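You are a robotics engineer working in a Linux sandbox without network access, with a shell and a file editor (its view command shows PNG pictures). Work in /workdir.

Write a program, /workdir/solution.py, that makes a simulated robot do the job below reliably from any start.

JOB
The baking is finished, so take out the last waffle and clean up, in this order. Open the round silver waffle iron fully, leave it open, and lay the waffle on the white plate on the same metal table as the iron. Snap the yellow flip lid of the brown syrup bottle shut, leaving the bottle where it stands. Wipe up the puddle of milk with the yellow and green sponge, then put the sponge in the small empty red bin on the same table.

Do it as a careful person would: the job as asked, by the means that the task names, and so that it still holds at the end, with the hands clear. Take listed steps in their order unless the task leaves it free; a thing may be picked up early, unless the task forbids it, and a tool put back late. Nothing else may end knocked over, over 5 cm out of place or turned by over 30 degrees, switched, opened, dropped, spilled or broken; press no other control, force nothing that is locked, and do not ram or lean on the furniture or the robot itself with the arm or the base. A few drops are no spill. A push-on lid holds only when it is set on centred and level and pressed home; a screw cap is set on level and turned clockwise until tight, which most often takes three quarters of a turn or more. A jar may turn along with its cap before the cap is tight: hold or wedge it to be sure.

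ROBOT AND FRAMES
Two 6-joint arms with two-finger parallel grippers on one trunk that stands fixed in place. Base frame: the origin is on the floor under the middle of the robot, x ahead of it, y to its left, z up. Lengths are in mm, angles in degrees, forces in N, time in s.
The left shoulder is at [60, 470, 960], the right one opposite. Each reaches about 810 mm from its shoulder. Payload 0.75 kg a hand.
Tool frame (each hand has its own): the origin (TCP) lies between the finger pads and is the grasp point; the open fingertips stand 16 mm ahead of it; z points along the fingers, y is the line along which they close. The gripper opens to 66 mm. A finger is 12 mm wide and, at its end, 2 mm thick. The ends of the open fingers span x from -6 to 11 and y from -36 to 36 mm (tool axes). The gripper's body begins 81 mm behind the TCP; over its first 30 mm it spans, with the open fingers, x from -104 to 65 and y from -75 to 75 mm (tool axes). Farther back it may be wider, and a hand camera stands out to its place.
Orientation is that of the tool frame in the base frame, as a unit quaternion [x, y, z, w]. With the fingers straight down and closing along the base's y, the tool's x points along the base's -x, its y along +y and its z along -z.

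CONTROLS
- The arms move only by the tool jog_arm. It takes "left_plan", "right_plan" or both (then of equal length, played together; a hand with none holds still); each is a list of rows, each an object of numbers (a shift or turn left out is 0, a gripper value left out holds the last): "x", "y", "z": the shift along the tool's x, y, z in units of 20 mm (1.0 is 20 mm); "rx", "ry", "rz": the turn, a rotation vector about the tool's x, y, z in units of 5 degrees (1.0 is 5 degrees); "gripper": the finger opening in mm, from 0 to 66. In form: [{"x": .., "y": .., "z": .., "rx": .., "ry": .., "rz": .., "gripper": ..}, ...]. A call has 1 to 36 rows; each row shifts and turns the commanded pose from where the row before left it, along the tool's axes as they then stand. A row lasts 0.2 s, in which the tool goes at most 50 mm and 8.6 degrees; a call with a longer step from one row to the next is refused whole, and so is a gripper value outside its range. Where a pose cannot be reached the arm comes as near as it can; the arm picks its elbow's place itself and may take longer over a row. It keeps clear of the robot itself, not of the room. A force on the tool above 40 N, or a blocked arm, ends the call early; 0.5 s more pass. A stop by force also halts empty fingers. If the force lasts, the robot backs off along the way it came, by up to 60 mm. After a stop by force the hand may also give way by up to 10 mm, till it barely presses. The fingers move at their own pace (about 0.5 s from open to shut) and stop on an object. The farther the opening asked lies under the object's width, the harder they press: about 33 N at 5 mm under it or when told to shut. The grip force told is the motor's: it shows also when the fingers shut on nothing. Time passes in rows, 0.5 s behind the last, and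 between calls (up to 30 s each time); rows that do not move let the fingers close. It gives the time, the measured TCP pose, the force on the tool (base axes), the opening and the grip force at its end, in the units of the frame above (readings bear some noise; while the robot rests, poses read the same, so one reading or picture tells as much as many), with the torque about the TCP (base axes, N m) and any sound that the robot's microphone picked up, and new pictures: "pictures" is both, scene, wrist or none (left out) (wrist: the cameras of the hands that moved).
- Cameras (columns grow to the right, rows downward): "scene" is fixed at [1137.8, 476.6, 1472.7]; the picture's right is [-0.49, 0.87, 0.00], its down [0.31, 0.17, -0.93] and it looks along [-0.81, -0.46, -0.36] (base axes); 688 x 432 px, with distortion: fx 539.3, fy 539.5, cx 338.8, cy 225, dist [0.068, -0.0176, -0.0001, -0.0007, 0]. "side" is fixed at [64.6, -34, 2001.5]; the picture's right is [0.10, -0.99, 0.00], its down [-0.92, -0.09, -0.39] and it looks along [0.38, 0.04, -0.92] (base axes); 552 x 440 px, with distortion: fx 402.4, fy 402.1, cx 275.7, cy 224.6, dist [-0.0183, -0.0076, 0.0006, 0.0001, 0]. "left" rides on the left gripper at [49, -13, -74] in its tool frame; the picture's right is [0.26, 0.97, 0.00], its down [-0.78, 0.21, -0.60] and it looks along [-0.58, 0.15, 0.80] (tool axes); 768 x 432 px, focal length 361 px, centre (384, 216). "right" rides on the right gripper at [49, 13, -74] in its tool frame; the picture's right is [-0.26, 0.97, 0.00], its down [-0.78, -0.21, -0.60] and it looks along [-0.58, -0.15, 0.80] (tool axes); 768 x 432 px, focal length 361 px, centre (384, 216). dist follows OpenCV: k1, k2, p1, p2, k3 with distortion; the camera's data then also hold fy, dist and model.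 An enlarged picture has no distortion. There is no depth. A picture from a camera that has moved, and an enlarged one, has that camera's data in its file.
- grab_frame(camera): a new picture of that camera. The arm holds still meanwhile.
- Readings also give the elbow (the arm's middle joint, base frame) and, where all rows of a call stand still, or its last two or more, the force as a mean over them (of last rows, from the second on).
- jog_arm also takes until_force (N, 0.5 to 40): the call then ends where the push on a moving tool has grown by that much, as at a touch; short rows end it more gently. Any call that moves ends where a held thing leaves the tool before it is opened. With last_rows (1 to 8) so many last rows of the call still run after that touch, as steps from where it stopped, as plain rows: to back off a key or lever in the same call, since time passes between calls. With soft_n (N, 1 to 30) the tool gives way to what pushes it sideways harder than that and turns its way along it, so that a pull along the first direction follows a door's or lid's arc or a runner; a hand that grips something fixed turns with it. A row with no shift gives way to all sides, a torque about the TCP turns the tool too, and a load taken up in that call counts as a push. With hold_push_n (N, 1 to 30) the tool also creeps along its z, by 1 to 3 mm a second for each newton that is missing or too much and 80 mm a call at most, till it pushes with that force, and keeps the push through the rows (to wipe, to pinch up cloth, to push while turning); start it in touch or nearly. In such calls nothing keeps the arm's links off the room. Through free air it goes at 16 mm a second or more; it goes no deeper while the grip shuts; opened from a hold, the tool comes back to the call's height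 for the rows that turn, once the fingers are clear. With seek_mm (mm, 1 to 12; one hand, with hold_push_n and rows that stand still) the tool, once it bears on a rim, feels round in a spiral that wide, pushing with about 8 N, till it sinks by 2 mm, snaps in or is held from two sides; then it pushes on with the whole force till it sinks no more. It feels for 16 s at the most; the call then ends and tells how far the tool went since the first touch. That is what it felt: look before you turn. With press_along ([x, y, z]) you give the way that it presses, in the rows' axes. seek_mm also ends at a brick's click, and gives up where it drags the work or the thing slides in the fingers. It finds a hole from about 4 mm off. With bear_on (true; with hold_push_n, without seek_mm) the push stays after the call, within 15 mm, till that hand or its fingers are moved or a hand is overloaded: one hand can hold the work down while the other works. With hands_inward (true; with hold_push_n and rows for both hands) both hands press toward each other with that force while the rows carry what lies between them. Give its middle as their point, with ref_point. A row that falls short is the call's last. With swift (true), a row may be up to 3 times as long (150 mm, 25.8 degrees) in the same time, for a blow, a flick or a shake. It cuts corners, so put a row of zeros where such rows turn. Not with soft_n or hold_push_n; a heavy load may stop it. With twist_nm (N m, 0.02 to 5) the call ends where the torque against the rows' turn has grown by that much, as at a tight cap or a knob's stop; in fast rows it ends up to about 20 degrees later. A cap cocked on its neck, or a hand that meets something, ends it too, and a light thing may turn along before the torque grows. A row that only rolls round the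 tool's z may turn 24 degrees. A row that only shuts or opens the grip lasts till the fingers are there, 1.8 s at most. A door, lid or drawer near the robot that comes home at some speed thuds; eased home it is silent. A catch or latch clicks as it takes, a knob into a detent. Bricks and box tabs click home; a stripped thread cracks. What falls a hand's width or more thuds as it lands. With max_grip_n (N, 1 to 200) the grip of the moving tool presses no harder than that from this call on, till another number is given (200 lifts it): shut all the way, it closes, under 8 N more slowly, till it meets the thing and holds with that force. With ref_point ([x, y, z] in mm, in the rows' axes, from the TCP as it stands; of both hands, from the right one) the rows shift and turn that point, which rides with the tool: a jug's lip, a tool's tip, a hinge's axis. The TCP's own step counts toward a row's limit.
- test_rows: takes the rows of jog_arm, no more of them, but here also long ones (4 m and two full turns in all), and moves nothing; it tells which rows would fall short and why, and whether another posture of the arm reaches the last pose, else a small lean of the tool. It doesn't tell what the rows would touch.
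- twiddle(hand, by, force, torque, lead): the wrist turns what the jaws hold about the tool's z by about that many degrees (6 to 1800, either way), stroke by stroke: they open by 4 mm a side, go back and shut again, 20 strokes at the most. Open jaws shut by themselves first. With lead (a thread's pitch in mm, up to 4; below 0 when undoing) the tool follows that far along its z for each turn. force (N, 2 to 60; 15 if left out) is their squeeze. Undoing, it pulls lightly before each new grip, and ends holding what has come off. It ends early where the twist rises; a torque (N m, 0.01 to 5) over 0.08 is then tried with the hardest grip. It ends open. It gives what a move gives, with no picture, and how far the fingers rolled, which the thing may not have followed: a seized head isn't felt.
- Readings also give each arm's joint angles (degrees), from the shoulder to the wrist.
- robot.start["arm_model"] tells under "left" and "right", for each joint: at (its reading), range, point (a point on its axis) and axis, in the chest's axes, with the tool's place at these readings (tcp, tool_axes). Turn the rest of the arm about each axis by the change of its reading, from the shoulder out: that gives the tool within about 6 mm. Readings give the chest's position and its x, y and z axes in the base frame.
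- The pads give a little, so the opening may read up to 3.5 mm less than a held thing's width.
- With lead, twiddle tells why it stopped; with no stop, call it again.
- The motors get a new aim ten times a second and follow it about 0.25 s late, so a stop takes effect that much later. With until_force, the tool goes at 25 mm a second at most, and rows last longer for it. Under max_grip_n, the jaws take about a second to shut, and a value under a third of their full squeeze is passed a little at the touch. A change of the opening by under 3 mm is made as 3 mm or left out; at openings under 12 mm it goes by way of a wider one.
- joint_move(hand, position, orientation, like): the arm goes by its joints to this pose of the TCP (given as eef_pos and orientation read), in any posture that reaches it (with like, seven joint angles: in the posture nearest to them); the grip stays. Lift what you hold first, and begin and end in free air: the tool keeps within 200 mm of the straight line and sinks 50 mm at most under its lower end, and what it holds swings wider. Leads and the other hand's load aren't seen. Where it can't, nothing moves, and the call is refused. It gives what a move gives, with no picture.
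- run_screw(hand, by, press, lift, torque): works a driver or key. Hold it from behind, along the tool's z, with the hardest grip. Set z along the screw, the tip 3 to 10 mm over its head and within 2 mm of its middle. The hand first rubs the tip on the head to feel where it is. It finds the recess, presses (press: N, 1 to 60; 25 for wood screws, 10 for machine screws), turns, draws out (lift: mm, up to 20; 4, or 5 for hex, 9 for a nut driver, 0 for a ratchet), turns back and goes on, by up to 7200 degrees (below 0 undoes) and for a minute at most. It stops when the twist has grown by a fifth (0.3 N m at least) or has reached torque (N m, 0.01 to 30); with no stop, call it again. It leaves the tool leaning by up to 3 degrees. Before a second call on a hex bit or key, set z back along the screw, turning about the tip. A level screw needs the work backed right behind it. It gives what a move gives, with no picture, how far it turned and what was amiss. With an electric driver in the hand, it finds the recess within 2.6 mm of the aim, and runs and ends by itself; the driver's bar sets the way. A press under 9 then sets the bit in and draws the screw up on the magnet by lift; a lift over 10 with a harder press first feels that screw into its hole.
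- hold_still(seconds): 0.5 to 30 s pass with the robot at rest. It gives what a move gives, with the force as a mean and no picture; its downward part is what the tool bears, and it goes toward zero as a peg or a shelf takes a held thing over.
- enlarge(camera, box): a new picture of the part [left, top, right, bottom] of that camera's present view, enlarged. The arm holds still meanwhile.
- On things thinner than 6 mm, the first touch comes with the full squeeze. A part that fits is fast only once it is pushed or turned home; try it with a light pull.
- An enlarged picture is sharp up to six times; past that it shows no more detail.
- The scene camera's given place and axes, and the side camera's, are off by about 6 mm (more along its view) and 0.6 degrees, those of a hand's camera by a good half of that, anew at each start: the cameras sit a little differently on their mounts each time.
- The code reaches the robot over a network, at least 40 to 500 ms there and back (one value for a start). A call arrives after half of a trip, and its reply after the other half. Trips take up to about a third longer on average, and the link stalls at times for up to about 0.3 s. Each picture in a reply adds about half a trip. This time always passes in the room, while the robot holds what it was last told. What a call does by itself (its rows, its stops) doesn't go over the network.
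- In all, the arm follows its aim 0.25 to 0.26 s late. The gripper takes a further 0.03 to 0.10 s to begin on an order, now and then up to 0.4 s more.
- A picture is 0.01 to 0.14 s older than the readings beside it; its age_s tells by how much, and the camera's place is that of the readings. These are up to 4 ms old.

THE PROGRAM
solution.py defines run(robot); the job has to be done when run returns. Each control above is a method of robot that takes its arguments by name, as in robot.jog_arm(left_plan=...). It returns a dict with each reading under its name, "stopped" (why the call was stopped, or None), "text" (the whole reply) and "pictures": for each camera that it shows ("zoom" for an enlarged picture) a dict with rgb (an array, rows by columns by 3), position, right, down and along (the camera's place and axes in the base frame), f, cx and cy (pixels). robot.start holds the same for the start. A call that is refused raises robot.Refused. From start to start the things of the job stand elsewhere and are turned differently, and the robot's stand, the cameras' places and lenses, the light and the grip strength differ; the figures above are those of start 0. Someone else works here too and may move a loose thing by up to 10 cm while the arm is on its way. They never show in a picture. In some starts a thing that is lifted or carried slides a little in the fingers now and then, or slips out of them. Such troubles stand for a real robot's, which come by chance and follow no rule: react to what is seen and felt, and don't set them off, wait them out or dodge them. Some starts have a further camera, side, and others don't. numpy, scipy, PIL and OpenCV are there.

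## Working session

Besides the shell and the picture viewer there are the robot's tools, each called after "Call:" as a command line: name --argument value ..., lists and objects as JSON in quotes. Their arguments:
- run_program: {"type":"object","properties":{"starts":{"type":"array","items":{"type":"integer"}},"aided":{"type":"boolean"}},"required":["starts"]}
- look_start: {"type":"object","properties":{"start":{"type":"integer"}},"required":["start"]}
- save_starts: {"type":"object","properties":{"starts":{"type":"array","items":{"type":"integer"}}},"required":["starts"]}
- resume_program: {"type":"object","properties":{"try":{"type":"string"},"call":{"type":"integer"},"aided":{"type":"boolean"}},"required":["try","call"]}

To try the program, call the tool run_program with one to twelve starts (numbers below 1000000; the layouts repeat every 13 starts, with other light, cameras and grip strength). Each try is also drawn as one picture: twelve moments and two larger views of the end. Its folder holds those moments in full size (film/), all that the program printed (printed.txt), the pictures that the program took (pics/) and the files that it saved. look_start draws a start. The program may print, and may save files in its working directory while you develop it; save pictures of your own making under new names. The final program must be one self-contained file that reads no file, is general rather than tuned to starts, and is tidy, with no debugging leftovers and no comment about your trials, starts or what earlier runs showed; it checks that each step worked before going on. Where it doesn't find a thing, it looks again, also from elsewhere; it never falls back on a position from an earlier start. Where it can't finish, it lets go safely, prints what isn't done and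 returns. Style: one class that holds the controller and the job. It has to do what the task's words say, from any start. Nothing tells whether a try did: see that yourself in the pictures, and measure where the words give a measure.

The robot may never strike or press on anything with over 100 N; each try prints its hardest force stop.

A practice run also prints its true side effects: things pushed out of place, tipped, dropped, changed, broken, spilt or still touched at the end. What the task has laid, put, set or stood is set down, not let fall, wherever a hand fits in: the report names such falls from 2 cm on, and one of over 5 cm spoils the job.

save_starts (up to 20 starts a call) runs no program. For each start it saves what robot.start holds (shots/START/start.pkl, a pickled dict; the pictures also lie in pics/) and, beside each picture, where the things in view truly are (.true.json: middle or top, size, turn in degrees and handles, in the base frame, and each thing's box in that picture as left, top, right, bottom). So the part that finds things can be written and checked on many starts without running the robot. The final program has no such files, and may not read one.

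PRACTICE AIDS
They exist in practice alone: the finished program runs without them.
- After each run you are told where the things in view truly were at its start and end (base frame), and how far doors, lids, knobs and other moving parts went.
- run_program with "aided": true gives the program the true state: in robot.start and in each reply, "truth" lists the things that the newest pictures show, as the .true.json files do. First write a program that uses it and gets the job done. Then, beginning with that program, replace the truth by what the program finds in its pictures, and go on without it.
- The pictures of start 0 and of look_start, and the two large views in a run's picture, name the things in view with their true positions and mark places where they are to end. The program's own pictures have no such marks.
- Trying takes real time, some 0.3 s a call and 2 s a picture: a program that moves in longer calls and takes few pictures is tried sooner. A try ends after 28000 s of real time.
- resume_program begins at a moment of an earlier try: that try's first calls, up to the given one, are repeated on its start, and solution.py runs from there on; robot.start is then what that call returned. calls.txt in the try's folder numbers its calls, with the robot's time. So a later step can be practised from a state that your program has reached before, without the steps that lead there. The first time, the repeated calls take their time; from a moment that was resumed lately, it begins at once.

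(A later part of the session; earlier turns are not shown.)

```bash
cd /workdir; ls dev; cat dev/mk; cat dev/dbg.py; sed -n 1,400p dev/main.py
```

```text
__pycache__
ba.py
ba2.py
ba3.py
c1.py
c2.py
c3.py
c4.py
c5.py
c6.py
c7.py
dbg.py
dview.py
e1.py
e10.py
e11.py
e12.py
e13.py
e14.py
e2.py
e3.py
e4.py
e5.py
e6.py
e7.py
e8.py
e9.py
ed.py
full.py
k1.py
k2.py
kin.py
lag.py
lag2.py
lag3.py
lib0.py
m.py
main.py
mk
mont.py
o.py
off.py
old
ov.py
rp.py
strad.py
tab.py
vis.py
vw.py
z.py
#!/bin/sh
cd /workdir/dev; if [ "$1" = final ]; then cp main.py ../solution.py; else cat main.py dbg.py ${1:-full}.py > ../solution.py; fi; python3 -m py_compile ../solution.py
import pickle,glob,builtins,traceback
np.set_printoptions(precision=1,suppress=True,linewidth=200)
LOG=open('log.txt','w')
def print(*a):
    builtins.print(*a,file=LOG,flush=True)
    if str(a[0])[:3] in('Set','Not','!!!'): builtins.print(*a)
    if str(a[0])[:3]=='Set': builtins.print('  TB',[f.name for f in traceback.extract_tb(__import__('sys').exc_info()[2]) if f.name!='f'],file=LOG,flush=True)
class X(Cleanup):
    W=0; OV=-5
    def T(s,cam):
        return {t['name']:(t.get('centre'),t.get('top_z')) for t in s.robot.grab_frame(camera=cam).get('truth',[]) if t['name'] in('waffle','side plate','sponge','small bin')} if s.W else ''
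    def keep(s,name,*extra):
        pickle.dump(({k:v for k,v in vars(s).items() if k!='robot'},*extra),open(f'state{name}{int(s.reading["time"])}.pkl','wb'))
    def g(s,h): return s.reading[h+'_opening'],s.reading[h+'_gripper_force']
def after(name,fn):
    old=getattr(X,name)
    def f(s,*a,**k):
        r=old(s,*a,**k); fn(s,r,*a); return r
    setattr(X,name,f)
P=lambda s,*a:print('%.0f'%s.reading['time'],*a)
after('look',lambda s,r,h:pickle.dump(r,open(f'view{s.reading["time"]:07.1f}.pkl','wb')))
after('play',lambda s,r,h,*a:r or P(s,'left-stop',*s.g(h),s.reading.get('heard','')))
after('grasp',lambda s,r,h,*a:P(s,'grasp',*s.g(h)))
after('calibrate',lambda s,r,h,*a:P(s,'cal',s.error[h]))
after('locate',lambda s,r,t,*a:P(s,t.name,*((r.foot,round(r.yaw),r.measures) if r else [None])))
after('plate_in',lambda s,r,V:P(s,'plate',len(V),r and r.foot))
after('waffle_in',lambda s,r,V:(P(s,'waffletop',r and r.foot,r and np.percentile(r.top[:,2]-s.table,[10,50,90])),s.keep('W')))
after('puddle_in',lambda s,r,V:P(s,'puddle',r if r is None else (r.min(0),r.max(0))))
after('milk_left_in',lambda s,r,V:(P(s,'milk',len(r)),s.keep('D',V)))
after('sponge_near',lambda s,r,m,ax:P(s,'off',(r.middle-m)@ax,turn_of(ax.T@r.axes)))
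after('lead_tip',lambda s,r,m,az,st:P(s,'W',np.round(st[-1]),((s.where('left',fingertip(s.g('left')[0]))-m)@turned([0,0,az])),*s.g('left'),s.T('left')))
after('lead_sponge',lambda s,r,f,ax:P(s,'S',f[-1],s.where('right',fingertip(0)),*s.g('right'),s.T('right')))
after('look_around',lambda s,r:s.keep('A'))
after('open_iron',lambda s,r:s.keep('I'))
after('serve_waffle',lambda s,r:s.keep('L'))
after('shut_bottle',lambda s,r:s.keep('S'))
after('press_lid',lambda s,r,c:P(s,'click',r))
def resumed(robot):
    for f in sorted(glob.glob(f'/workdir/runs/*/state?{int(robot.start["time"])}.pkl'))[::-1]:
        st=pickle.load(open(f,'rb'))
        if abs(st[0]['reading']['time']-robot.start['time'])<.15 and np.allclose(st[0]['reading']['left_eef_pos']+st[0]['reading']['right_eef_pos'],robot.start['left_eef_pos']+robot.start['right_eef_pos'],atol=1):
            b=X.__new__(X); b.setbacks=0; vars(b).update(st[0]); b.robot=robot; return b
    raise Exception('no state %s'%robot.start['time'])
def skip(*names):
    for n in names: setattr(X,n,lambda s:None)
"""Serve the last waffle, shut the syrup bottle, wipe up the milk and put the sponge in the bin.

Both arms are first calibrated on their own cameras' views of the table. Each thing is then measured
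again just before it is handled, and each step is checked by sight. Lengths are in mm, angles in degrees.
"""
from contextlib import suppress
from functools import partial
from itertools import combinations
from types import SimpleNamespace

import cv2
import numpy as np
from scipy.optimize import least_squares
from scipy.spatial import ConvexHull, KDTree
from scipy.spatial.transform import Rotation

HANDS = ("left", "right")
JOINTS = [0, 1, 3, 4, 5, 6]
UP = np.array([0.0, 0.0, 1.0])
FINGER_CORNERS = np.array([[8.0, -33.5, 16.0], [8.0, 33.5, 16.0]])
CIRCLE = np.array([[np.cos(a), np.sin(a), 0.0] for a in np.radians(np.arange(0, 360, 5))])


def turned(vector):
    """Rotation matrix of a rotation vector in degrees."""
    return cv2.Rodrigues(np.radians(np.asarray(vector, float)))[0]


def turn_of(matrix):
    """Rotation vector, in degrees, of a rotation matrix."""
    return Rotation.from_matrix(matrix).as_rotvec(degrees=True)


def heading(azimuth):
    """Level unit vector at an azimuth."""
    return np.array([np.cos(np.radians(azimuth)), np.sin(np.radians(azimuth)), 0.0])


def azimuth_of(vector):
    """Azimuth of a vector."""
    return np.degrees(np.arctan2(vector[1], vector[0]))


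def along(yaw):
    """Of the two azimuths along a thing's length, the one that suits the right hand."""
    return (yaw + 60) % 180 - 60


def apart(one, other):
    """Level distance between two points."""
    return np.linalg.norm((one - other)[:2])


def fingertip(opening):
    """The tip, in the tool frame, of the finger on the tool's y side."""
    return np.array([2.0, opening / 2, 16.0])


def tool(azimuth, pitch, roll=0.0):
    """Tool axes with the fingers pointing at an azimuth, pitched below level and rolled."""
    return turned([0, 0, azimuth]) @ turned([0, 90 + pitch, 0]) @ turned([0, 0, roll])


def soften(residuals, scale):
    """Residuals whose squares grow only slowly for outliers."""
    return np.sign(residuals) * scale * np.sqrt(np.log1p((residuals / scale) ** 2))


def disc(radius, bottom, top):
    """Points around a round slab."""
    return np.vstack([radius * CIRCLE[::2] + height * UP for height in (bottom, top)])


def block(length, width, corner, bottom, top):
    """Points around a block with rounded corners."""
    arc = (CIRCLE[::3] @ turned([0, 0, 7.5]))
    outline = corner * arc + np.sign(arc) * [length / 2 - corner, width / 2 - corner, 0]
    return np.vstack([outline + height * UP for height in (bottom, top)])


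def round_patch(radius):
    """A round kernel on the grid of the work area."""
    return cv2.getStructuringElement(cv2.MORPH_ELLIPSE, (2 * int(radius / CELL) + 1,) * 2)


def grown(mask, radius):
    """A mask on the grid of the work area, widened by a radius."""
    return cv2.dilate(np.uint8(mask), round_patch(radius)) > 0


def flip_cap(angle):
    """The bottle's cap, with its hinge on the x side and its lid open by an angle."""
    hinge = np.array([19.0, 0.0, 167.0])
    lid = [disc(18.7, 166.2, 174.3), block(6, 14, 0.5, 168, 170) - [20, 0, 0]]
    return [disc(18.7, 151.2, 164.6)] + [hinge + (part - hinge) @ turned([0, angle, 0]).T for part in lid]


def tilted_sponge(height, roll, pitch):
    """The sponge with its middle at a height, rolled about its length and pitched."""
    body = np.vstack([block(92.5, 62.5, 7, -14, 14), block(88.5, 58.5, 5, -16, 16)])
    return [height * UP + body @ (turned([0, pitch, 0]) @ turned([roll, 0, 0])).T]


CLEAR_HEIGHT = 1100
BETWEEN_FINGERS = [0.0, -0.2, 0.98]
PAST_LOAD = {"left": [0.5, -0.22, 0.84], "right": [0.53, -0.33, 0.78]}
CELL = 2.0
GRID = np.stack(np.meshgrid(np.arange(160, 860, CELL), np.arange(-620, 620, CELL), 0.0), -1)[:, :, 0]
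PLATE, PLATE_RADIUS, PLATE_RIM = "plate", 99.5, 19.0
SPONGE = SimpleNamespace(name="sponge", colours=[(90, 165, 0.17, 30), (40, 90, 0.42, 50), (40, 90, 0.28, 215)], height=20, size=75, roughness=2.5,
                         shape=tilted_sponge, guesses=[[yaw, *lie, 1] for yaw in (20, 80, 140) for lie in ((16, 1), (31, 89))])
SPONGE_HOLD = tool(0, 65)
BIN = SimpleNamespace(name="bin", colours=[(-20, 12, 0.45, 35)], height=40, size=100, roughness=3.0,
                      shape=lambda: [np.vstack([block(144, 73, 2, 0, 1), block(148.5, 81, 2, 53, 54)])], guesses=[[10], [55], [100], [145]])
CAP = SimpleNamespace(name="bottle", colours=[(38, 62, 0.4, 70)], height=166, size=40, roughness=2.0,
                      shape=flip_cap, guesses=[[yaw, 70] for yaw in (30, 120, 210, 300)] + [[90, 5]])
WAFFLE = SimpleNamespace(name="waffle", colours=[(20, 41, 0.45, 75)], height=40, size=150, roughness=6.0, grip=4.5,
                         shape=lambda top: [disc(83, top - 10, top - 3)], guesses=[[1, 50]])
SURVEY = {
    "right": [(420, -400, 1150, 90, 90, 0), (330, -350, 1150, 55, 90, 0), (280, -340, 1150, 15, 90, 0),
              (200, -280, 1230, 35, 85, 0), (280, -220, 1150, 15, 90, 0), (280, -110, 1150, 15, 90, 0),
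              (300, -130, 1130, -20, 90, 0), (280, -150, 1150, 30, 75, 30), (300, -160, 1150, 15, 75, -30),
              (340, -130, 1150, -5, 65, -70), (330, -130, 1140, -10, 45, -95), (300, -140, 1140, -10, 25, -110)],
    "left": [(280, 280, 1150, -15, 90, 0), (280, 110, 1150, -15, 90, 0), (300, 110, 1100, -55, 90, 0),
             (400, 160, 1080, -90, 90, 0), (300, 250, 1180, -60, 85, 0), (350, 160, 1100, -20, 65, 45),
             (280, 140, 1120, -5, 45, 85), (330, 60, 1100, -60, 75, -10), (340, 20, 1100, -75, 62, -50),
             (370, -20, 1100, -65, 52, -85), (380, 60, 1100, -80, 35, -95)]}
REST = {"right": (300, -420, 1160, 0, 90, 0), "left": (300, 380, 1160, 0, 90, 0)}


class Setback(Exception):
    """A step did not work out."""


class Cleanup:
    """Controls the two arms and does the job."""

    def __init__(self, robot):
        self.robot = robot
        self.reading = dict(robot.start)
        self.model = robot.start["arm_model"]
        self.chest = np.array(robot.start["chest position"], float)
        self.error = {hand: np.zeros(12) for hand in HANDS}
        self.shift = {hand: np.zeros(3) for hand in HANDS}
        self.lead, self.command, self.goal = {}, {}, {}
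        self.held = dict.fromkeys(HANDS)
        self.sounds, self.setbacks = "", 0
        self.table, self.iron, self.puddle, self.sponge, self.seen = None, None, None, None, {}
        self.mount, self.optics, self.fingers, self.white = {}, {}, {}, {}
        for hand in HANDS:
            self.lead[hand] = np.array([0, 0, -0.4, 0, 0, 0])
            self.adopt_pose(hand)
            picture = robot.start["pictures"][hand]
            position, axes = self.pose(hand)
            facing = np.transpose([picture["right"], picture["down"], picture["along"]])
            self.mount[hand] = axes.T @ (picture["position"] - position), axes.T @ facing
            self.optics[hand] = np.array([[picture["f"], 0, picture["cx"] - 0.5],
                                          [0, picture["f"], picture["cy"] - 0.5], [0, 0, 1]])

    # ---------------------------------------------------------------- kinematics

    def chain(self, hand, angles):
        """Tool position, tool axes and Jacobian (per degree) at six joint angles."""
        model = self.model[hand]
        axes, origin, pivots, hinges = np.eye(3), self.chest, [], []
        for joint, angle in zip(JOINTS, angles):
            point, axis = np.array(model["point"][joint]), np.array(model["axis"][joint])
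            pivots.append(origin + axes @ point)
            hinges.append(axes @ axis)
            axes = axes @ turned(axis * (angle - model["at"][joint]))
            origin = pivots[-1] - axes @ point
        position = origin + axes @ model["tcp"]
        jacobian = np.vstack([np.radians(np.cross(hinges, position - pivots)).T, np.transpose(hinges)])
        return position, axes @ Rotation.from_matrix(np.transpose(model["tool_axes"])).as_matrix(), jacobian

    def solve(self, hand, position, axes, angles):
        """Joint angles near the given ones at which the model has this pose."""
        for _ in range(25):
            at, facing, jacobian = self.chain(hand, angles)
            miss = np.r_[position - at, turn_of(axes @ facing.T)]
            if np.abs(miss).max() < 0.01:
                break
            step = np.linalg.solve(jacobian.T @ jacobian + 1e-3 * np.eye(6), jacobian.T @ miss)
            angles = angles + step * min(1.0, 15 / np.abs(step).max())
        return angles

    def angles(self, hand):
        """Joint angles as read, freed of noise by the steadier pose reading."""
        axes = Rotation.from_quat(self.reading[hand + "_orientation"]).as_matrix()
        rough = np.array(self.reading[hand + "_joint angles"], float)[JOINTS]
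        return self.solve(hand, np.array(self.reading[hand + "_eef_pos"], float), axes, rough)

    def pose(self, hand, angles=None):
        """Calibrated tool pose at these joint readings (the present ones if none are given)."""
        angles = self.angles(hand) if angles is None else angles
        position, axes, _ = self.chain(hand, angles + self.error[hand][:6])
        return position + self.shift[hand], axes

    def where(self, hand, point):
        """Where a point of the tool frame is now."""
        position, axes = self.pose(hand)
        return position + axes @ point

    def bearing(self, hand, point):
        """Azimuth of a point from a hand's shoulder."""
        return azimuth_of(point - self.chest - self.model[hand]["point"][0])

    def angles_for(self, hand, position, axes, near):
        """Joint readings at which the tool truly has this pose."""
        offsets = self.error[hand][:6]
        angles = self.solve(hand, position - self.shift[hand], axes, near + offsets) - offsets
        low, high = np.array(self.model[hand]["range"])[JOINTS].T
        within = np.all((angles > low + [2, 2, 10, 2, 2, 2]) & (angles < high - 2))
        if not within or np.linalg.norm(self.pose(hand, angles)[0] - position) > 1:
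            raise Setback(f"the {hand} hand cannot reach {np.round(position)}")
        return angles

    # -------------------------------------------------------------------- motion

    def adopt_pose(self, hand):
        """Take the measured pose as the one that was aimed at."""
        self.goal[hand] = self.angles(hand)
        self.command[hand] = self.chain(hand, self.goal[hand] + self.lead[hand])[:2]

    def drag(self, hand, angles, way):
        """How far each joint trails its command while it turns that way."""
        reach = np.linalg.norm((self.chain(hand, angles)[0] - self.chest - self.model[hand]["point"][0])[:2])
        return np.where(way > 0, [0.2, 0.2, 0.2, 0.6, 0.3, 0.2], [-0.3, -0.0046 * reach, -0.9, -0.35, -0.3, -0.3])

    def rows_to(self, hand, angles, opening=None):
        """Rows that take the command to these joint angles."""
        (start, facing), (position, axes, _) = self.command[hand], self.chain(hand, angles)
        turn = turn_of(facing.T @ axes)
        count = int(max(np.linalg.norm(position - start) / 49, np.linalg.norm(turn) / 8.4)) + 1
        rows = []
        for i in range(count):
            shift = (facing @ turned(turn * i / count)).T @ (position - start)
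            values = np.r_[shift / 20, turn / 5] / count
            rows.append(dict(zip(("x", "y", "z", "rx", "ry", "rz"), values.tolist())))
            if opening is not None:
                rows[-1]["gripper"] = float(opening)
        self.command[hand] = position, axes
        return rows

    def play(self, hand, rows, **options):
        """Play rows; False if they were cut short only because the grip slackened."""
        for first in range(0, len(rows), 36):
            reply = self.robot.jog_arm(**{hand + "_plan": rows[first:first + 36]}, **options)
            self.reading.update(reply)
            self.sounds += str(reply.get("heard", ""))
            if reply["stopped"] or "out of reach" in reply["text"]:
                self.lead[hand] = np.mean([self.drag(hand, self.angles(hand), way) for way in (1, -1)], 0)
                self.adopt_pose(hand)
                if "left the tool" in reply["text"]:
                    return False
                raise Setback(f"the {hand} arm was stopped")
        return True

    def move(self, hand, way, step=35.0, turn=6.5, opening=None, free=True):
        """Go through poses on straight lines, with the command ahead by the joints' drag.

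        A held thing is checked on the way. In free air, a tool that ends well off its goal is sent there again.
        """
        if self.held[hand]:
            step, turn = min(step, 16), min(turn, 5)
        for _ in range(10):
            rows = []
            for angles in self.postures(hand, way, step, turn):
                change = angles - self.goal[hand]
                self.lead[hand] += (self.drag(hand, angles, change) - self.lead[hand]) * (1 - np.exp(-np.abs(change) / 0.3))
                self.goal[hand] = angles
                rows += self.rows_to(hand, angles + self.lead[hand], opening)
            arrived = self.play(hand, rows)
            self.check_hold(hand)
            if arrived:
                break
        else:
            raise Setback(f"the {hand} arm does not get on")
        if free and np.linalg.norm(self.pose(hand)[0] - way[-1][0]) > 9:
            self.adopt_pose(hand)
            self.move(hand, way[-1:], step, turn, opening, free=False)

    def reach(self, hand, point, way, **options):
        """Move so that a point of the tool frame goes through the way's positions."""
        self.move(hand, [(position - axes @ point, axes) for position, axes in way], **options)

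    def visit(self, hand, place):
        """Go to a place given as x, y, z, azimuth, pitch and roll; False if it is out of reach."""
        way = [(np.array(place[:3], float), tool(*place[3:]))]
        reachable = self.can_follow(hand, way, bend=0)
        if reachable:
            self.move(hand, way)
        return reachable

    def rise(self, hand):
        """Go up until the hand is above the things on the table, drawing it in as far as the arm needs."""
        position, axes = self.pose(hand)
        outward = heading(self.bearing(hand, position))
        if position[2] < CLEAR_HEIGHT - 25:
            for height, step, bend in ((position[2] + 25, 5, 20), (CLEAR_HEIGHT, 20, 30)):
                ways = [[(np.r_[position[:2], height] - by * outward, axes)] for by in range(0, 200, 20)]
                way = next((way for way in ways if self.can_follow(hand, way, bend)), ways[-1])
                self.move(hand, way, step=step, free=False)

    def park(self, hand):
        """Take a hand out of the way, by its joints if no straight line leads there."""
        self.rise(hand)
        if not self.visit(hand, REST[hand]):
            start = self.robot.start
            self.reading.update(self.robot.joint_move(hand=hand, position=start[hand + "_eef_pos"],
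                                                      orientation=start[hand + "_orientation"],
                                                      like=start[hand + "_joint angles"]))
            self.adopt_pose(hand)

    def grasp(self, hand, thing, opening, force):
        """Shut the fingers on a thing, to no less than an opening and with no more than a force."""
        self.held[hand] = SimpleNamespace(name=thing.name, colours=thing.colours, opening=opening, pose=self.pose(hand))
        self.play(hand, [{"gripper": opening}] * 2, max_grip_n=force)
        for _ in range(5):
            before = self.reading[hand + "_opening"]
            self.reading.update(self.robot.hold_still(seconds=0.5))
            if self.reading[hand + "_opening"] > before - 0.6:
                break

    def check_hold(self, hand):
        """Tighten a grip that has gone slack; raises if it finds nothing."""
        held, force = self.held[hand], hand + "_gripper_force"
        if held and self.reading[force] < 1.2:
            self.play(hand, [{"gripper": held.opening}] * 2)
        if held and (self.reading[force] < 1.2 or self.reading[hand + "_opening"] < 1.5):
            self.held[hand] = None
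            raise Setback(f"the {held.name} is not in the fingers")

    def release(self, hand, opening):
        """Open the fingers while the arm stands still."""
        self.held[hand] = None
        self.play(hand, [{"gripper": float(opening)}] * 2)

    def can_follow(self, hand, way, bend=30):
        """Whether a way is in reach and ends with the elbow bent by so much."""
        try:
            return self.postures(hand, way)[-1][2] > bend
        except Setback:
            return False

    def postures(self, hand, way, step=35.0, turn=6.5):
        """Joint readings along straight lines through poses; raises if one is out of reach."""
        chain = [self.goal[hand]]
        start, facing = self.pose(hand, chain[0])
        for position, axes in way:
            swing = turn_of(facing.T @ axes)
            count = int(max(np.linalg.norm(position - start) / step, np.linalg.norm(swing) / turn)) + 1
            for part in np.arange(1, count + 1) / count:
                chain.append(self.angles_for(hand, start + part * (position - start), facing @ turned(part * swing), chain[-1]))
            start, facing = np.array(position, float), axes
        return chain[1:]

    def settle(self, hand, within=1.2):
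        """In free air, correct the command until the tool rests at its goal."""
        goal = self.goal[hand]
        for _ in range(5):
            angles = self.angles(hand)
            if np.linalg.norm(self.pose(hand, goal)[0] - self.pose(hand, angles)[0]) < within:
                break
            miss = goal - angles
            least = 0.7 * self.drag(hand, goal, miss)
            lead = self.lead[hand] + 0.8 * miss
            self.lead[hand] = np.where((np.abs(miss) > 0.12) & (np.sign(miss) * (least - lead) > 0), least, lead)
            if not self.play(hand, self.rows_to(hand, goal + self.lead[hand])):
                break

    # -------------------------------------------------------------------- vision

    def look(self, hand):
        """A new picture from a hand's camera, with the posture in which it was taken."""
        self.reading.update(self.robot.hold_still(seconds=0.5))
        picture = self.robot.grab_frame(camera=hand)["pictures"][hand]
        view = SimpleNamespace(hand=hand, angles=self.angles(hand), rgb=picture["rgb"], hidden=self.fingers.get(hand))
        if self.held[hand]:
            view.hidden = cv2.dilate(self.dark(view) | self.coloured(view, self.held[hand].colours), np.ones((11, 11))) > 0
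        return self.placed(view)

    @staticmethod
    def dark(view, share=0.25):
        """Mask of the pixels that have less than a share of the picture's brightest light."""
        return np.uint8(cv2.medianBlur(view.rgb.max(2), 5) < share * np.percentile(view.rgb, 98))

    def lens(self, hand):
        """Calibrated place and axes of a hand's camera in the tool frame."""
        place, axes = self.mount[hand]
        return place + self.error[hand][6:9], axes @ turned(self.error[hand][9:12])

    def placed(self, view):
        """Give a view its camera's place and the matrix that takes directions to pixels."""
        position, axes = self.pose(view.hand, view.angles)
        place, facing = self.lens(view.hand)
        view.eye = position + axes @ place
        view.matrix = self.optics[view.hand] @ (axes @ facing).T
        return view
```

```bash
cd /workdir; sed -n 400,760p dev/main.py
```

```text
    @staticmethod
    def project(view, points):
        """Pixels of points."""
        pixels = (points - view.eye) @ view.matrix.T
        return pixels[..., :2] / np.maximum(pixels[..., 2:], 1.0)

    @staticmethod
    def rays(view, pixels):
        """Unit directions through pixels."""
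        back = np.linalg.inv(view.matrix)
        rays = pixels @ back[:, :2].T + back[:, 2]
        return rays / np.linalg.norm(rays, axis=-1, keepdims=True)

    def at_height(self, view, pixels, height):
        """The points at a height that pixels show."""
        rays = self.rays(view, pixels)
        return view.eye + rays * (height - view.eye[2]) / np.minimum(rays[..., 2:], -0.02)

    def gaps(self, one, other, pixels, partners):
        """By how many pixels the rays of matched features miss each other."""
        base = other.eye - one.eye
        first, second = self.rays(one, pixels), self.rays(other, partners)
        spread = np.sqrt((np.cross(base, first) ** 2 + np.cross(base, second) ** 2).sum(1))
        return self.optics[one.hand][0, 0] * (np.cross(base, first) * second).sum(1) / spread

    def matched_features(self, views):
        """Features that pairs of views share."""
        sift, found, pairs = cv2.SIFT_create(1500, contrastThreshold=0.02), [], []
        for view in views:
            grey = cv2.GaussianBlur(cv2.cvtColor(view.rgb, cv2.COLOR_RGB2GRAY), (0, 0), 0.7)
            keys, marks = sift.detectAndCompute(grey, np.uint8(~view.hidden))
            if len(keys) < 10:
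                continue
            pixels = np.array([key.pt for key in keys])
            for other, its_pixels, its_marks in found:
                best = [a for a, b in cv2.BFMatcher().knnMatch(marks, its_marks, 2) if a.distance < 0.7 * b.distance]
                here, there = pixels[[m.queryIdx for m in best]], its_pixels[[m.trainIdx for m in best]]
                likely = np.abs(self.gaps(view, other, here, there)) < 25
                if likely.sum() > 8:
                    pairs.append((view, other, here[likely], there[likely]))
            found.append((view, pixels, marks))
        return pairs

    def finger_corners(self, hand, views):
        """Mark the open fingers, which are dark in all views, and give the pixels of their corners."""
        bright = np.sort([view.rgb.max(2) for view in views], 0)[-2]
        dark = cv2.medianBlur(bright, 3) < 0.35 * np.median(bright)
        _, labels, stats, middles = cv2.connectedComponentsWithStats(np.uint8(dark))
        both = sorted(1 + np.argsort(stats[1:, 4])[-2:], key=lambda label: middles[label, 0])
        self.fingers[hand] = cv2.dilate(np.uint8(np.isin(labels, both)), np.ones((9, 9), np.uint8)) > 0
        for view in views:
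            view.hidden = self.fingers[hand]
        corners = []
        for label, inward in zip(both, (0.6, -0.6)):
            pixels = np.argwhere(labels == label)[:, ::-1]
            corners.append(pixels[np.argmax(pixels @ [inward, -1])])
        return np.array(corners)

    def calibrate(self, hand, views):
        """Fit the joints' offsets and the camera's mount so that the views agree with each other."""
        corners = self.finger_corners(hand, views)
        pairs = self.matched_features(views)
        expected = np.array([0.3, 0.3, 0.3, 3, 3, 3, 3, 3, 3, 0.2, 0.2, 0.2])

        def misfit(error, scale):
            self.error[hand] = error
            for view in views:
                self.placed(view)
            place, facing = self.lens(hand)
            tips = self.project(SimpleNamespace(eye=place, matrix=self.optics[hand] @ facing.T), FINGER_CORNERS)
            gaps = np.concatenate([self.gaps(*pair) for pair in pairs])
            return np.r_[soften(gaps, scale), soften((tips - corners).ravel(), 10.0), error / expected]

        for scale in (5.0, 2.0, 0.8):
            self.error[hand] = least_squares(misfit, self.error[hand], args=(scale,), max_nfev=12, x_scale=expected).x
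        upright = [view.angles for view in views if self.pose(hand, view.angles)[1][2, 2] < -0.9]
        self.shift[hand] += np.mean([self.chain(hand, at)[0] - self.pose(hand, at)[0] for at in upright], 0)
        for view in views:
            self.placed(view)
        samples = np.concatenate([view.rgb[::4, ::4].reshape(-1, 3) for view in views]).astype(float)
        pale = samples[(samples.min(1) > 70) & (samples.max(1) < np.minimum(235, 1.5 * samples.min(1)))]
        self.white[hand] = np.median(pale / pale.mean(1, keepdims=True), 0)

    def colours(self, view, blur=0.8):
        """Smoothed and white-balanced red, green and blue of a view."""
        smooth = cv2.GaussianBlur(view.rgb.astype(np.float32), (0, 0), blur)
        return np.float32(smooth / self.white[view.hand] + 4).transpose(2, 0, 1)

    def lamp_spots(self, view, sign):
        """Middle and radius, in pixels, of small red (sign 1) or green (-1) spots on bright metal."""
        red, green, blue = self.colours(view)
        tint = sign * np.log(red / green)
        metal = (np.abs(np.log(red / blue)) < 0.3) & (np.abs(tint) < 0.12) & (green > 45) & ~view.hidden
        spots = []
        for outline in cv2.findContours(np.uint8((tint > 0.11) & (red + green > 70)), cv2.RETR_EXTERNAL, 1)[0]:
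            area = cv2.contourArea(outline)
            if not 12 < area < 2500:
                continue
            middle, sizes, _ = cv2.fitEllipse(outline)
            radius = max(sizes) / 2
            ring = np.int32(middle + (1.3 * radius + 2) * CIRCLE[:, :2])
            if min(sizes) > 0.8 * radius and area > 0.7 * np.prod(sizes) and np.all((ring >= 0) & (ring < metal.shape[::-1])):
                if metal[ring[:, 1], ring[:, 0]].mean() > 0.9:
                    spots.append((np.array(middle), radius))
        return spots

    def lamp_place(self, views, sign):
        """The point at which the most views agree on a lamp of that colour, or None."""
        sights = [(view, *spot) for view in views for spot in self.lamp_spots(view, sign)]

        def meeting(some):
            across = [np.eye(3) - np.outer(*[self.rays(view, pixel)] * 2) for view, pixel, _ in some]
            return np.linalg.lstsq(np.vstack(across), np.hstack([a @ s[0].eye for a, s in zip(across, some)]), rcond=None)[0]

        def agrees(point, view, pixel, radius):
            size = radius * (view.matrix[2] @ (point - view.eye)) / self.optics[view.hand][0, 0]
            return np.linalg.norm(self.project(view, point) - pixel) < 0.6 * radius and 4 < size < 10

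        best = []
        for pair in combinations(sights, 2):
            if pair[0][0] is not pair[1][0]:
                point = meeting(pair)
                best = max(best, [sight for sight in sights if agrees(point, *sight)], key=len)
        return meeting(best) if len(best) >= 3 else None

    def coloured(self, view, colours):
        """Mask of the pixels of some colours, each a range of hue with a least saturation and brightness."""
        hue, rich, value = cv2.split(cv2.cvtColor(cv2.merge(list(self.colours(view))), cv2.COLOR_RGB2HSV))
        masks = [((hue - low) % 360 < high - low) & (rich > saturation) & (value > brightness)
                 for low, high, saturation, brightness in colours]
        mask = cv2.morphologyEx(np.uint8(np.any(masks, 0)), cv2.MORPH_OPEN, np.ones((3, 3)))
        return cv2.morphologyEx(mask, cv2.MORPH_CLOSE, np.ones((5, 5)))

    def from_above(self, view, image, height):
        """An image laid over the grid of the work area at a height above the table, and where that is in view."""
        pixels = np.float32(self.project(view, GRID + (self.table + height) * UP))
        seen = cv2.remap(np.uint8(~view.hidden), pixels, None, cv2.INTER_NEAREST) > 0
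        return cv2.remap(np.float32(image), pixels, None, cv2.INTER_LINEAR, borderMode=cv2.BORDER_REPLICATE), seen

    def likely_place(self, thing, views):
        """The point at which the views best agree on a patch of a thing's colours."""
        votes = 0.0
        for view in views:
            hits, seen = self.from_above(view, self.coloured(view, thing.colours), thing.height)
            votes = votes + seen * (hits - 0.3)
        votes = cv2.GaussianBlur(np.float32(votes), (0, 0), thing.size / 4 / CELL)
        return GRID.reshape(-1, 3)[votes.argmax()] + (self.table + thing.height) * UP

    def outline(self, thing, view, middle):
        """Pixels on the free outline of the patches of a thing's colours around a point."""
        mask = self.coloured(view, thing.colours)
        near = self.project(view, middle + np.vstack([CIRCLE[::6] * thing.size * part for part in (0.2, 0.45)]))
        edges = [edge[:, 0] for edge in cv2.findContours(mask, cv2.RETR_EXTERNAL, cv2.CHAIN_APPROX_NONE)[0]
                 if len(edge) > 40 and any(cv2.pointPolygonTest(edge, tuple(p), True) > -12 for p in near)]
        edge = np.vstack(edges + [np.zeros((0, 2), int)])[::3]
        inside = np.all((edge > 1) & (edge < np.array(mask.shape[::-1]) - 2), 1)
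        return edge[inside & ~view.hidden[edge[:, 1], edge[:, 0]]]

    def off_outline(self, view, parts, pixels):
        """How far pixels lie outside the outline of a body made of convex parts, as a share of the depth."""
        sides = [ConvexHull(self.project(view, part), qhull_options="QJ").equations for part in parts]
        return np.min([(pixels @ side[:, :2].T + side[:, 2]).max(1) for side in sides], 0) / self.optics[view.hand][0, 0]

    def locate(self, thing, views, middle=None, guesses=None):
        """Fit a thing's shape to its outlines: its foot, its yaw and its further measures, or None."""
        middle = self.likely_place(thing, views) if middle is None else middle
        outlines = [(view, self.outline(thing, view, middle)) for view in views]
        outlines = [(view, edge) for view, edge in outlines if len(edge) > 10]
        if sum(len(edge) for _, edge in outlines) < 30:
            return None

        def misfit(state):
            foot, axes = np.r_[state[:2], self.table], turned([0, 0, state[2]])
            parts = [foot + part @ axes.T for part in thing.shape(*state[3:])]
            return np.concatenate([self.off_outline(view, parts, edge) * (view.matrix[2] @ (middle - view.eye))
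                                   for view, edge in outlines])

        rough = [least_squares(misfit, np.r_[middle[:2], guess], loss="soft_l1", f_scale=2, diff_step=1e-4, max_nfev=15)
                 for guess in guesses or thing.guesses]
        best = min(rough, key=lambda fit: fit.cost)
        best = least_squares(misfit, best.x, loss="cauchy", diff_step=1e-4, max_nfev=25)
        if np.mean(np.abs(best.fun) < thing.roughness) < 0.55:
            return None
        return SimpleNamespace(foot=np.r_[best.x[:2], self.table], yaw=best.x[2], measures=best.x[3:])

    def plate_in(self, views):
        """The middle of the plate's foot, from the round edge of its rim, or None."""
        ring = np.zeros((3, 105, 105), np.float32)
        for angle in np.radians(np.arange(0, 360, 0.5)):
            column, row = np.rint(52 + PLATE_RADIUS / CELL * np.array([np.cos(angle), np.sin(angle)])).astype(int)
            ring[:, row, column] += np.array([np.cos(2 * angle), np.sin(2 * angle), 1]) / 720
        brim = np.float32(np.abs(np.hypot(*np.mgrid[-52:53, -52:53]) * CELL - PLATE_RADIUS + 8) < 4)
        score, in_view = 0.0, 0.0
        for view in views:
            light, seen = self.from_above(view, self.colours(view).mean(0), PLATE_RIM)
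            seen &= self.from_above(view, self.coloured(view, WAFFLE.colours), PLATE_RIM)[0] == 0
            seen = cv2.erode(np.float32(seen), np.ones((5, 5)))
            down, across = np.gradient(cv2.GaussianBlur(np.log(light), (0, 0), 0.8))
            slope = seen * (across + 1j * down) ** 2 / (across ** 2 + down ** 2 + 1e-4)
            round_edge = cv2.filter2D(np.float32(slope.real), -1, ring[0]) + cv2.filter2D(np.float32(slope.imag), -1, ring[1])
            dark = seen * (light < 0.55 * np.percentile(view.rgb, 95))
            score = score + round_edge - cv2.filter2D(dark, -1, brim / brim.sum())
            in_view = in_view + cv2.filter2D(seen, -1, ring[2])
        best = score.argmax()
        if score.flat[best] < max(0.28, 0.45 * in_view.flat[best]):
            return None
        return SimpleNamespace(foot=GRID.reshape(-1, 3)[best] + self.table * UP)

    def relief(self, views):
        """Fine light and dark marks on the table's pale surface that the views agree on; NaN elsewhere."""
        layers = []
        for view in views:
            smooth = self.colours(view, 1.5)
            pale = (smooth.max(0) < 1.4 * smooth.min(0)) & (smooth.mean(0) > 0.3 * np.percentile(smooth, 95))
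            pale = cv2.erode(cv2.morphologyEx(np.uint8(pale), cv2.MORPH_CLOSE, np.ones((9, 9))), np.ones((5, 5)))
            light, seen = self.from_above(view, np.log(self.colours(view, 0.6).mean(0)), 0.5)
            seen &= self.from_above(view, pale, 0.5)[0] > 0.99
            around, weight = (cv2.GaussianBlur(np.float32(image), (0, 0), 3) for image in (light * seen, seen))
            layers.append(np.where(seen, light - around / (weight + 1e-6), np.nan))
        shared = np.isfinite(layers).sum(0) >= min(2, len(views))
        relief = np.full(shared.shape, np.nan, np.float32)
        relief[shared] = np.nanmedian(np.array(layers)[:, shared], 0)
        return relief

    def puddle_in(self, views):
        """Points of the outlined smooth patch that hides the table's slots, and of hidden places next to it, or None."""
        relief = self.relief(views)
        lined = grown(relief < -0.025, 6)
        for depth in (0.055, 0.04, 0.07):
            count, labels = cv2.connectedComponents(cv2.morphologyEx(np.uint8(relief > -depth), cv2.MORPH_OPEN, round_patch(23)))
            best, puddle = 0.75, None
            for patch in (labels == label for label in range(1, count)):
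                middle, size = GRID[patch].mean(0), np.ptp(GRID[patch], axis=0).max()
                outlined = lined[patch & grown(~patch, CELL)].mean()
                around = relief[grown(patch, 30) & ~grown(patch, 10)]
                among_slots = np.sum(around < -0.07) > 0.035 * np.isfinite(around).sum()
                free = apart(middle, self.iron.foot) > 150 and apart(middle, self.model["right"]["point"][0]) < 540
                if free and among_slots and size < 150 and outlined > best:
                    best, puddle = outlined, patch | (grown(patch, 24) & np.isnan(relief))
            if puddle is not None:
                return GRID[puddle] + self.table * UP
        return None

    def milk_left_in(self, views):
        """Points, where the puddle was, at which two views show an edge that runs across the table's slots."""
        near = KDTree(self.puddle[:, :2]).query(GRID[..., :2], distance_upper_bound=11)[0] < 11
        edges = []
        for view in views:
            relief = self.relief([view])
            down, across = np.gradient(cv2.GaussianBlur(np.nan_to_num(relief), (0, 0), 1))
            slopes = ((across + 1j * down) * cv2.erode(np.uint8(np.isfinite(relief)), round_patch(8)))[near]
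            edges.append((slopes * np.exp(-0.5j * np.angle(np.sum(slopes ** 2)))).imag)
        ranked = np.sort(edges, 0)
        return GRID[near][np.maximum(ranked[-2], -ranked[1]) > 0.013] + self.table * UP

    def waffle_in(self, views):
        """The waffle's foot and the points of its top, each at the height at which the views agree on it, or None."""
        patterns = []
        for view in views:
            light, mask = np.log(self.colours(view, 1.0)[1]), np.float32(self.coloured(view, WAFFLE.colours))
            around, weight = (cv2.GaussianBlur(image, (0, 0), 8) for image in (light * mask, mask))
            patterns.append(np.dstack([mask * (light - around / (weight + 1e-6)), mask]))
        heights, scores = np.arange(8, 84, 2), []
        for height in heights:
            layers = np.array([self.from_above(view, pattern, height)[0] for view, pattern in zip(views, patterns)])
            unlike, whole = (cv2.GaussianBlur(part, (0, 0), 3.5) for part in (layers[..., 0].var(0), (layers[..., 0] ** 2).mean(0)))
            scores.append(np.dstack([1 - (unlike + 3e-4) / (whole + 3e-4), layers[..., 1].min(0)]))
        best = np.array(scores)[..., 0].argmax(0)
        score, covered = np.take_along_axis(np.array(scores), best[None, ..., None], 0)[0].transpose(2, 0, 1)
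        top = cv2.morphologyEx(np.uint8((score > 0.7) & (covered > 0.5)), cv2.MORPH_OPEN, round_patch(8))
        _, labels, stats, _ = cv2.connectedComponentsWithStats(top)
        top = labels == 1 + np.argmax(np.r_[stats[1:, 4], 0])
        points = GRID[top] + np.outer(self.table + heights[best[top]], UP)
        return SimpleNamespace(foot=np.r_[points.mean(0)[:2], self.table], top=points) if len(points) * CELL ** 2 > 7000 else None

    # ------------------------------------------------------------------- looking

    def look_at(self, hand, target, distance, azimuth, pitch=90, roll=0):
        """Look at a point, between the fingers or past what they hold, leaning the hand if it cannot get there."""
        place, facing = self.lens(hand)
        sight = place + distance * facing @ (PAST_LOAD[hand] if self.held[hand] else BETWEEN_FINGERS)
        for lean in range(0, 40, 6):
            axes = tool(azimuth, pitch - lean, roll)
            way = [(target - axes @ sight, axes)]
            if self.can_follow(hand, way):
                self.move(hand, way)
                break
        return self.look(hand)

    def tour(self, hand, places):
        """Views from places high above the table, which shift and turn after each setback."""
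        self.rise(hand)
        change = self.setbacks * np.array([10, 0, 3, 5 * (-1) ** self.setbacks, 0, 0])
        return [self.look(hand) for place in places if self.visit(hand, place + change)]

    def find(self, hand, name, finder, height, stations):
        """Look closely where a thing was last seen; if it is not there, search the table for it."""
        for _ in range(3):
            if self.seen.get(name):
                target = self.seen[name].foot + height * UP
                views = [self.look_at(hand, target, *station) for station in stations]
                self.seen[name] = found = finder(views)
                if found and apart(found.foot, target) < 40:
                    found.views = views
                    return found
            if not self.seen.get(name):
                self.seen[name] = finder(self.tour(hand, SURVEY[hand][:5]))
        raise Setback(f"the {name} was not found")

    def iron_in(self, views):
        """The shut iron's hinge, middle and yaw, from the two lamps on its lid, or None."""
        red, green = self.lamp_place(views, 1), self.lamp_place(views, -1)
        if red is None or green is None or abs(np.linalg.norm(red - green) - 36.5) > 4:
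            return None
        yaw = azimuth_of(red - green) - 90
        hinge = (red + green) / 2 + 182.5 * heading(yaw) - 38.3 * UP
        return SimpleNamespace(hinge=hinge, yaw=yaw, foot=hinge - 116 * heading(yaw) - 56 * UP)

    def look_around(self):
        """Calibrate both arms on views of the table, and find the things on it."""
        views, irons = {}, {}
        for hand in HANDS:
            views[hand] = self.tour(hand, SURVEY[hand])
            self.calibrate(hand, views[hand])
            irons[hand] = self.iron_in(views[hand])
            if not irons[hand]:
                raise Setback("the waffle iron was not found")
            self.park("left")
        self.iron = irons["right"]
        self.table = self.iron.foot[2]
        self.shift["left"] += self.iron.foot - irons["left"].foot
        self.seen = {thing.name: self.locate(thing, views["right"][:9]) for thing in (CAP, SPONGE, BIN)}
        self.seen[PLATE] = self.plate_in([self.placed(view) for view in views["left"][:5]])
        self.seen[WAFFLE.name] = self.iron
        self.puddle = self.puddle_in(views["right"][:5])

    # ------------------------------------------------------------ iron and waffle

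    def open_iron(self):
        """Lift the lid by its handle with one finger until it leans back on its stop."""
        if self.setbacks:
            self.iron = self.iron_in(self.tour("right", SURVEY["right"][4:])) or self.iron
        iron, tip = self.iron, fingertip(66)

        def under_handle(angle, radius):
            arm = radius * (np.sin(np.radians(angle)) * UP - np.cos(np.radians(angle)) * heading(iron.yaw))
            axes = tool(iron.yaw + np.interp(angle, [30, 80], [5, 32]), np.interp(angle, [0, 45, 100], [10, 25, 15]), -90)
            return iron.hinge + arm + 22 * heading(iron.yaw + 90), axes

        before, axes = under_handle(0, 285)
        self.reach("right", tip, [(before + 190 * UP - 20 * heading(iron.yaw), axes), (before, axes)])
        self.settle("right")
        self.reach("right", tip, [under_handle(0, 250)], step=8, free=False)
        extra = 0.0
        for angle in (6, 14, 26, 38, 50, 62, 74, 84, 93, 102):
            self.reach("right", tip, [under_handle(angle, 251 + extra)], step=14, free=False)
            arm = self.where("right", tip) - iron.hinge
            extra = np.clip(extra + 0.6 * (251 - np.hypot(arm @ heading(iron.yaw), arm[2])), -6, 6)
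        end, axes = under_handle(102, 251)
        self.reach("right", tip, [(end + 30 * UP - 8 * heading(iron.yaw), axes),
```

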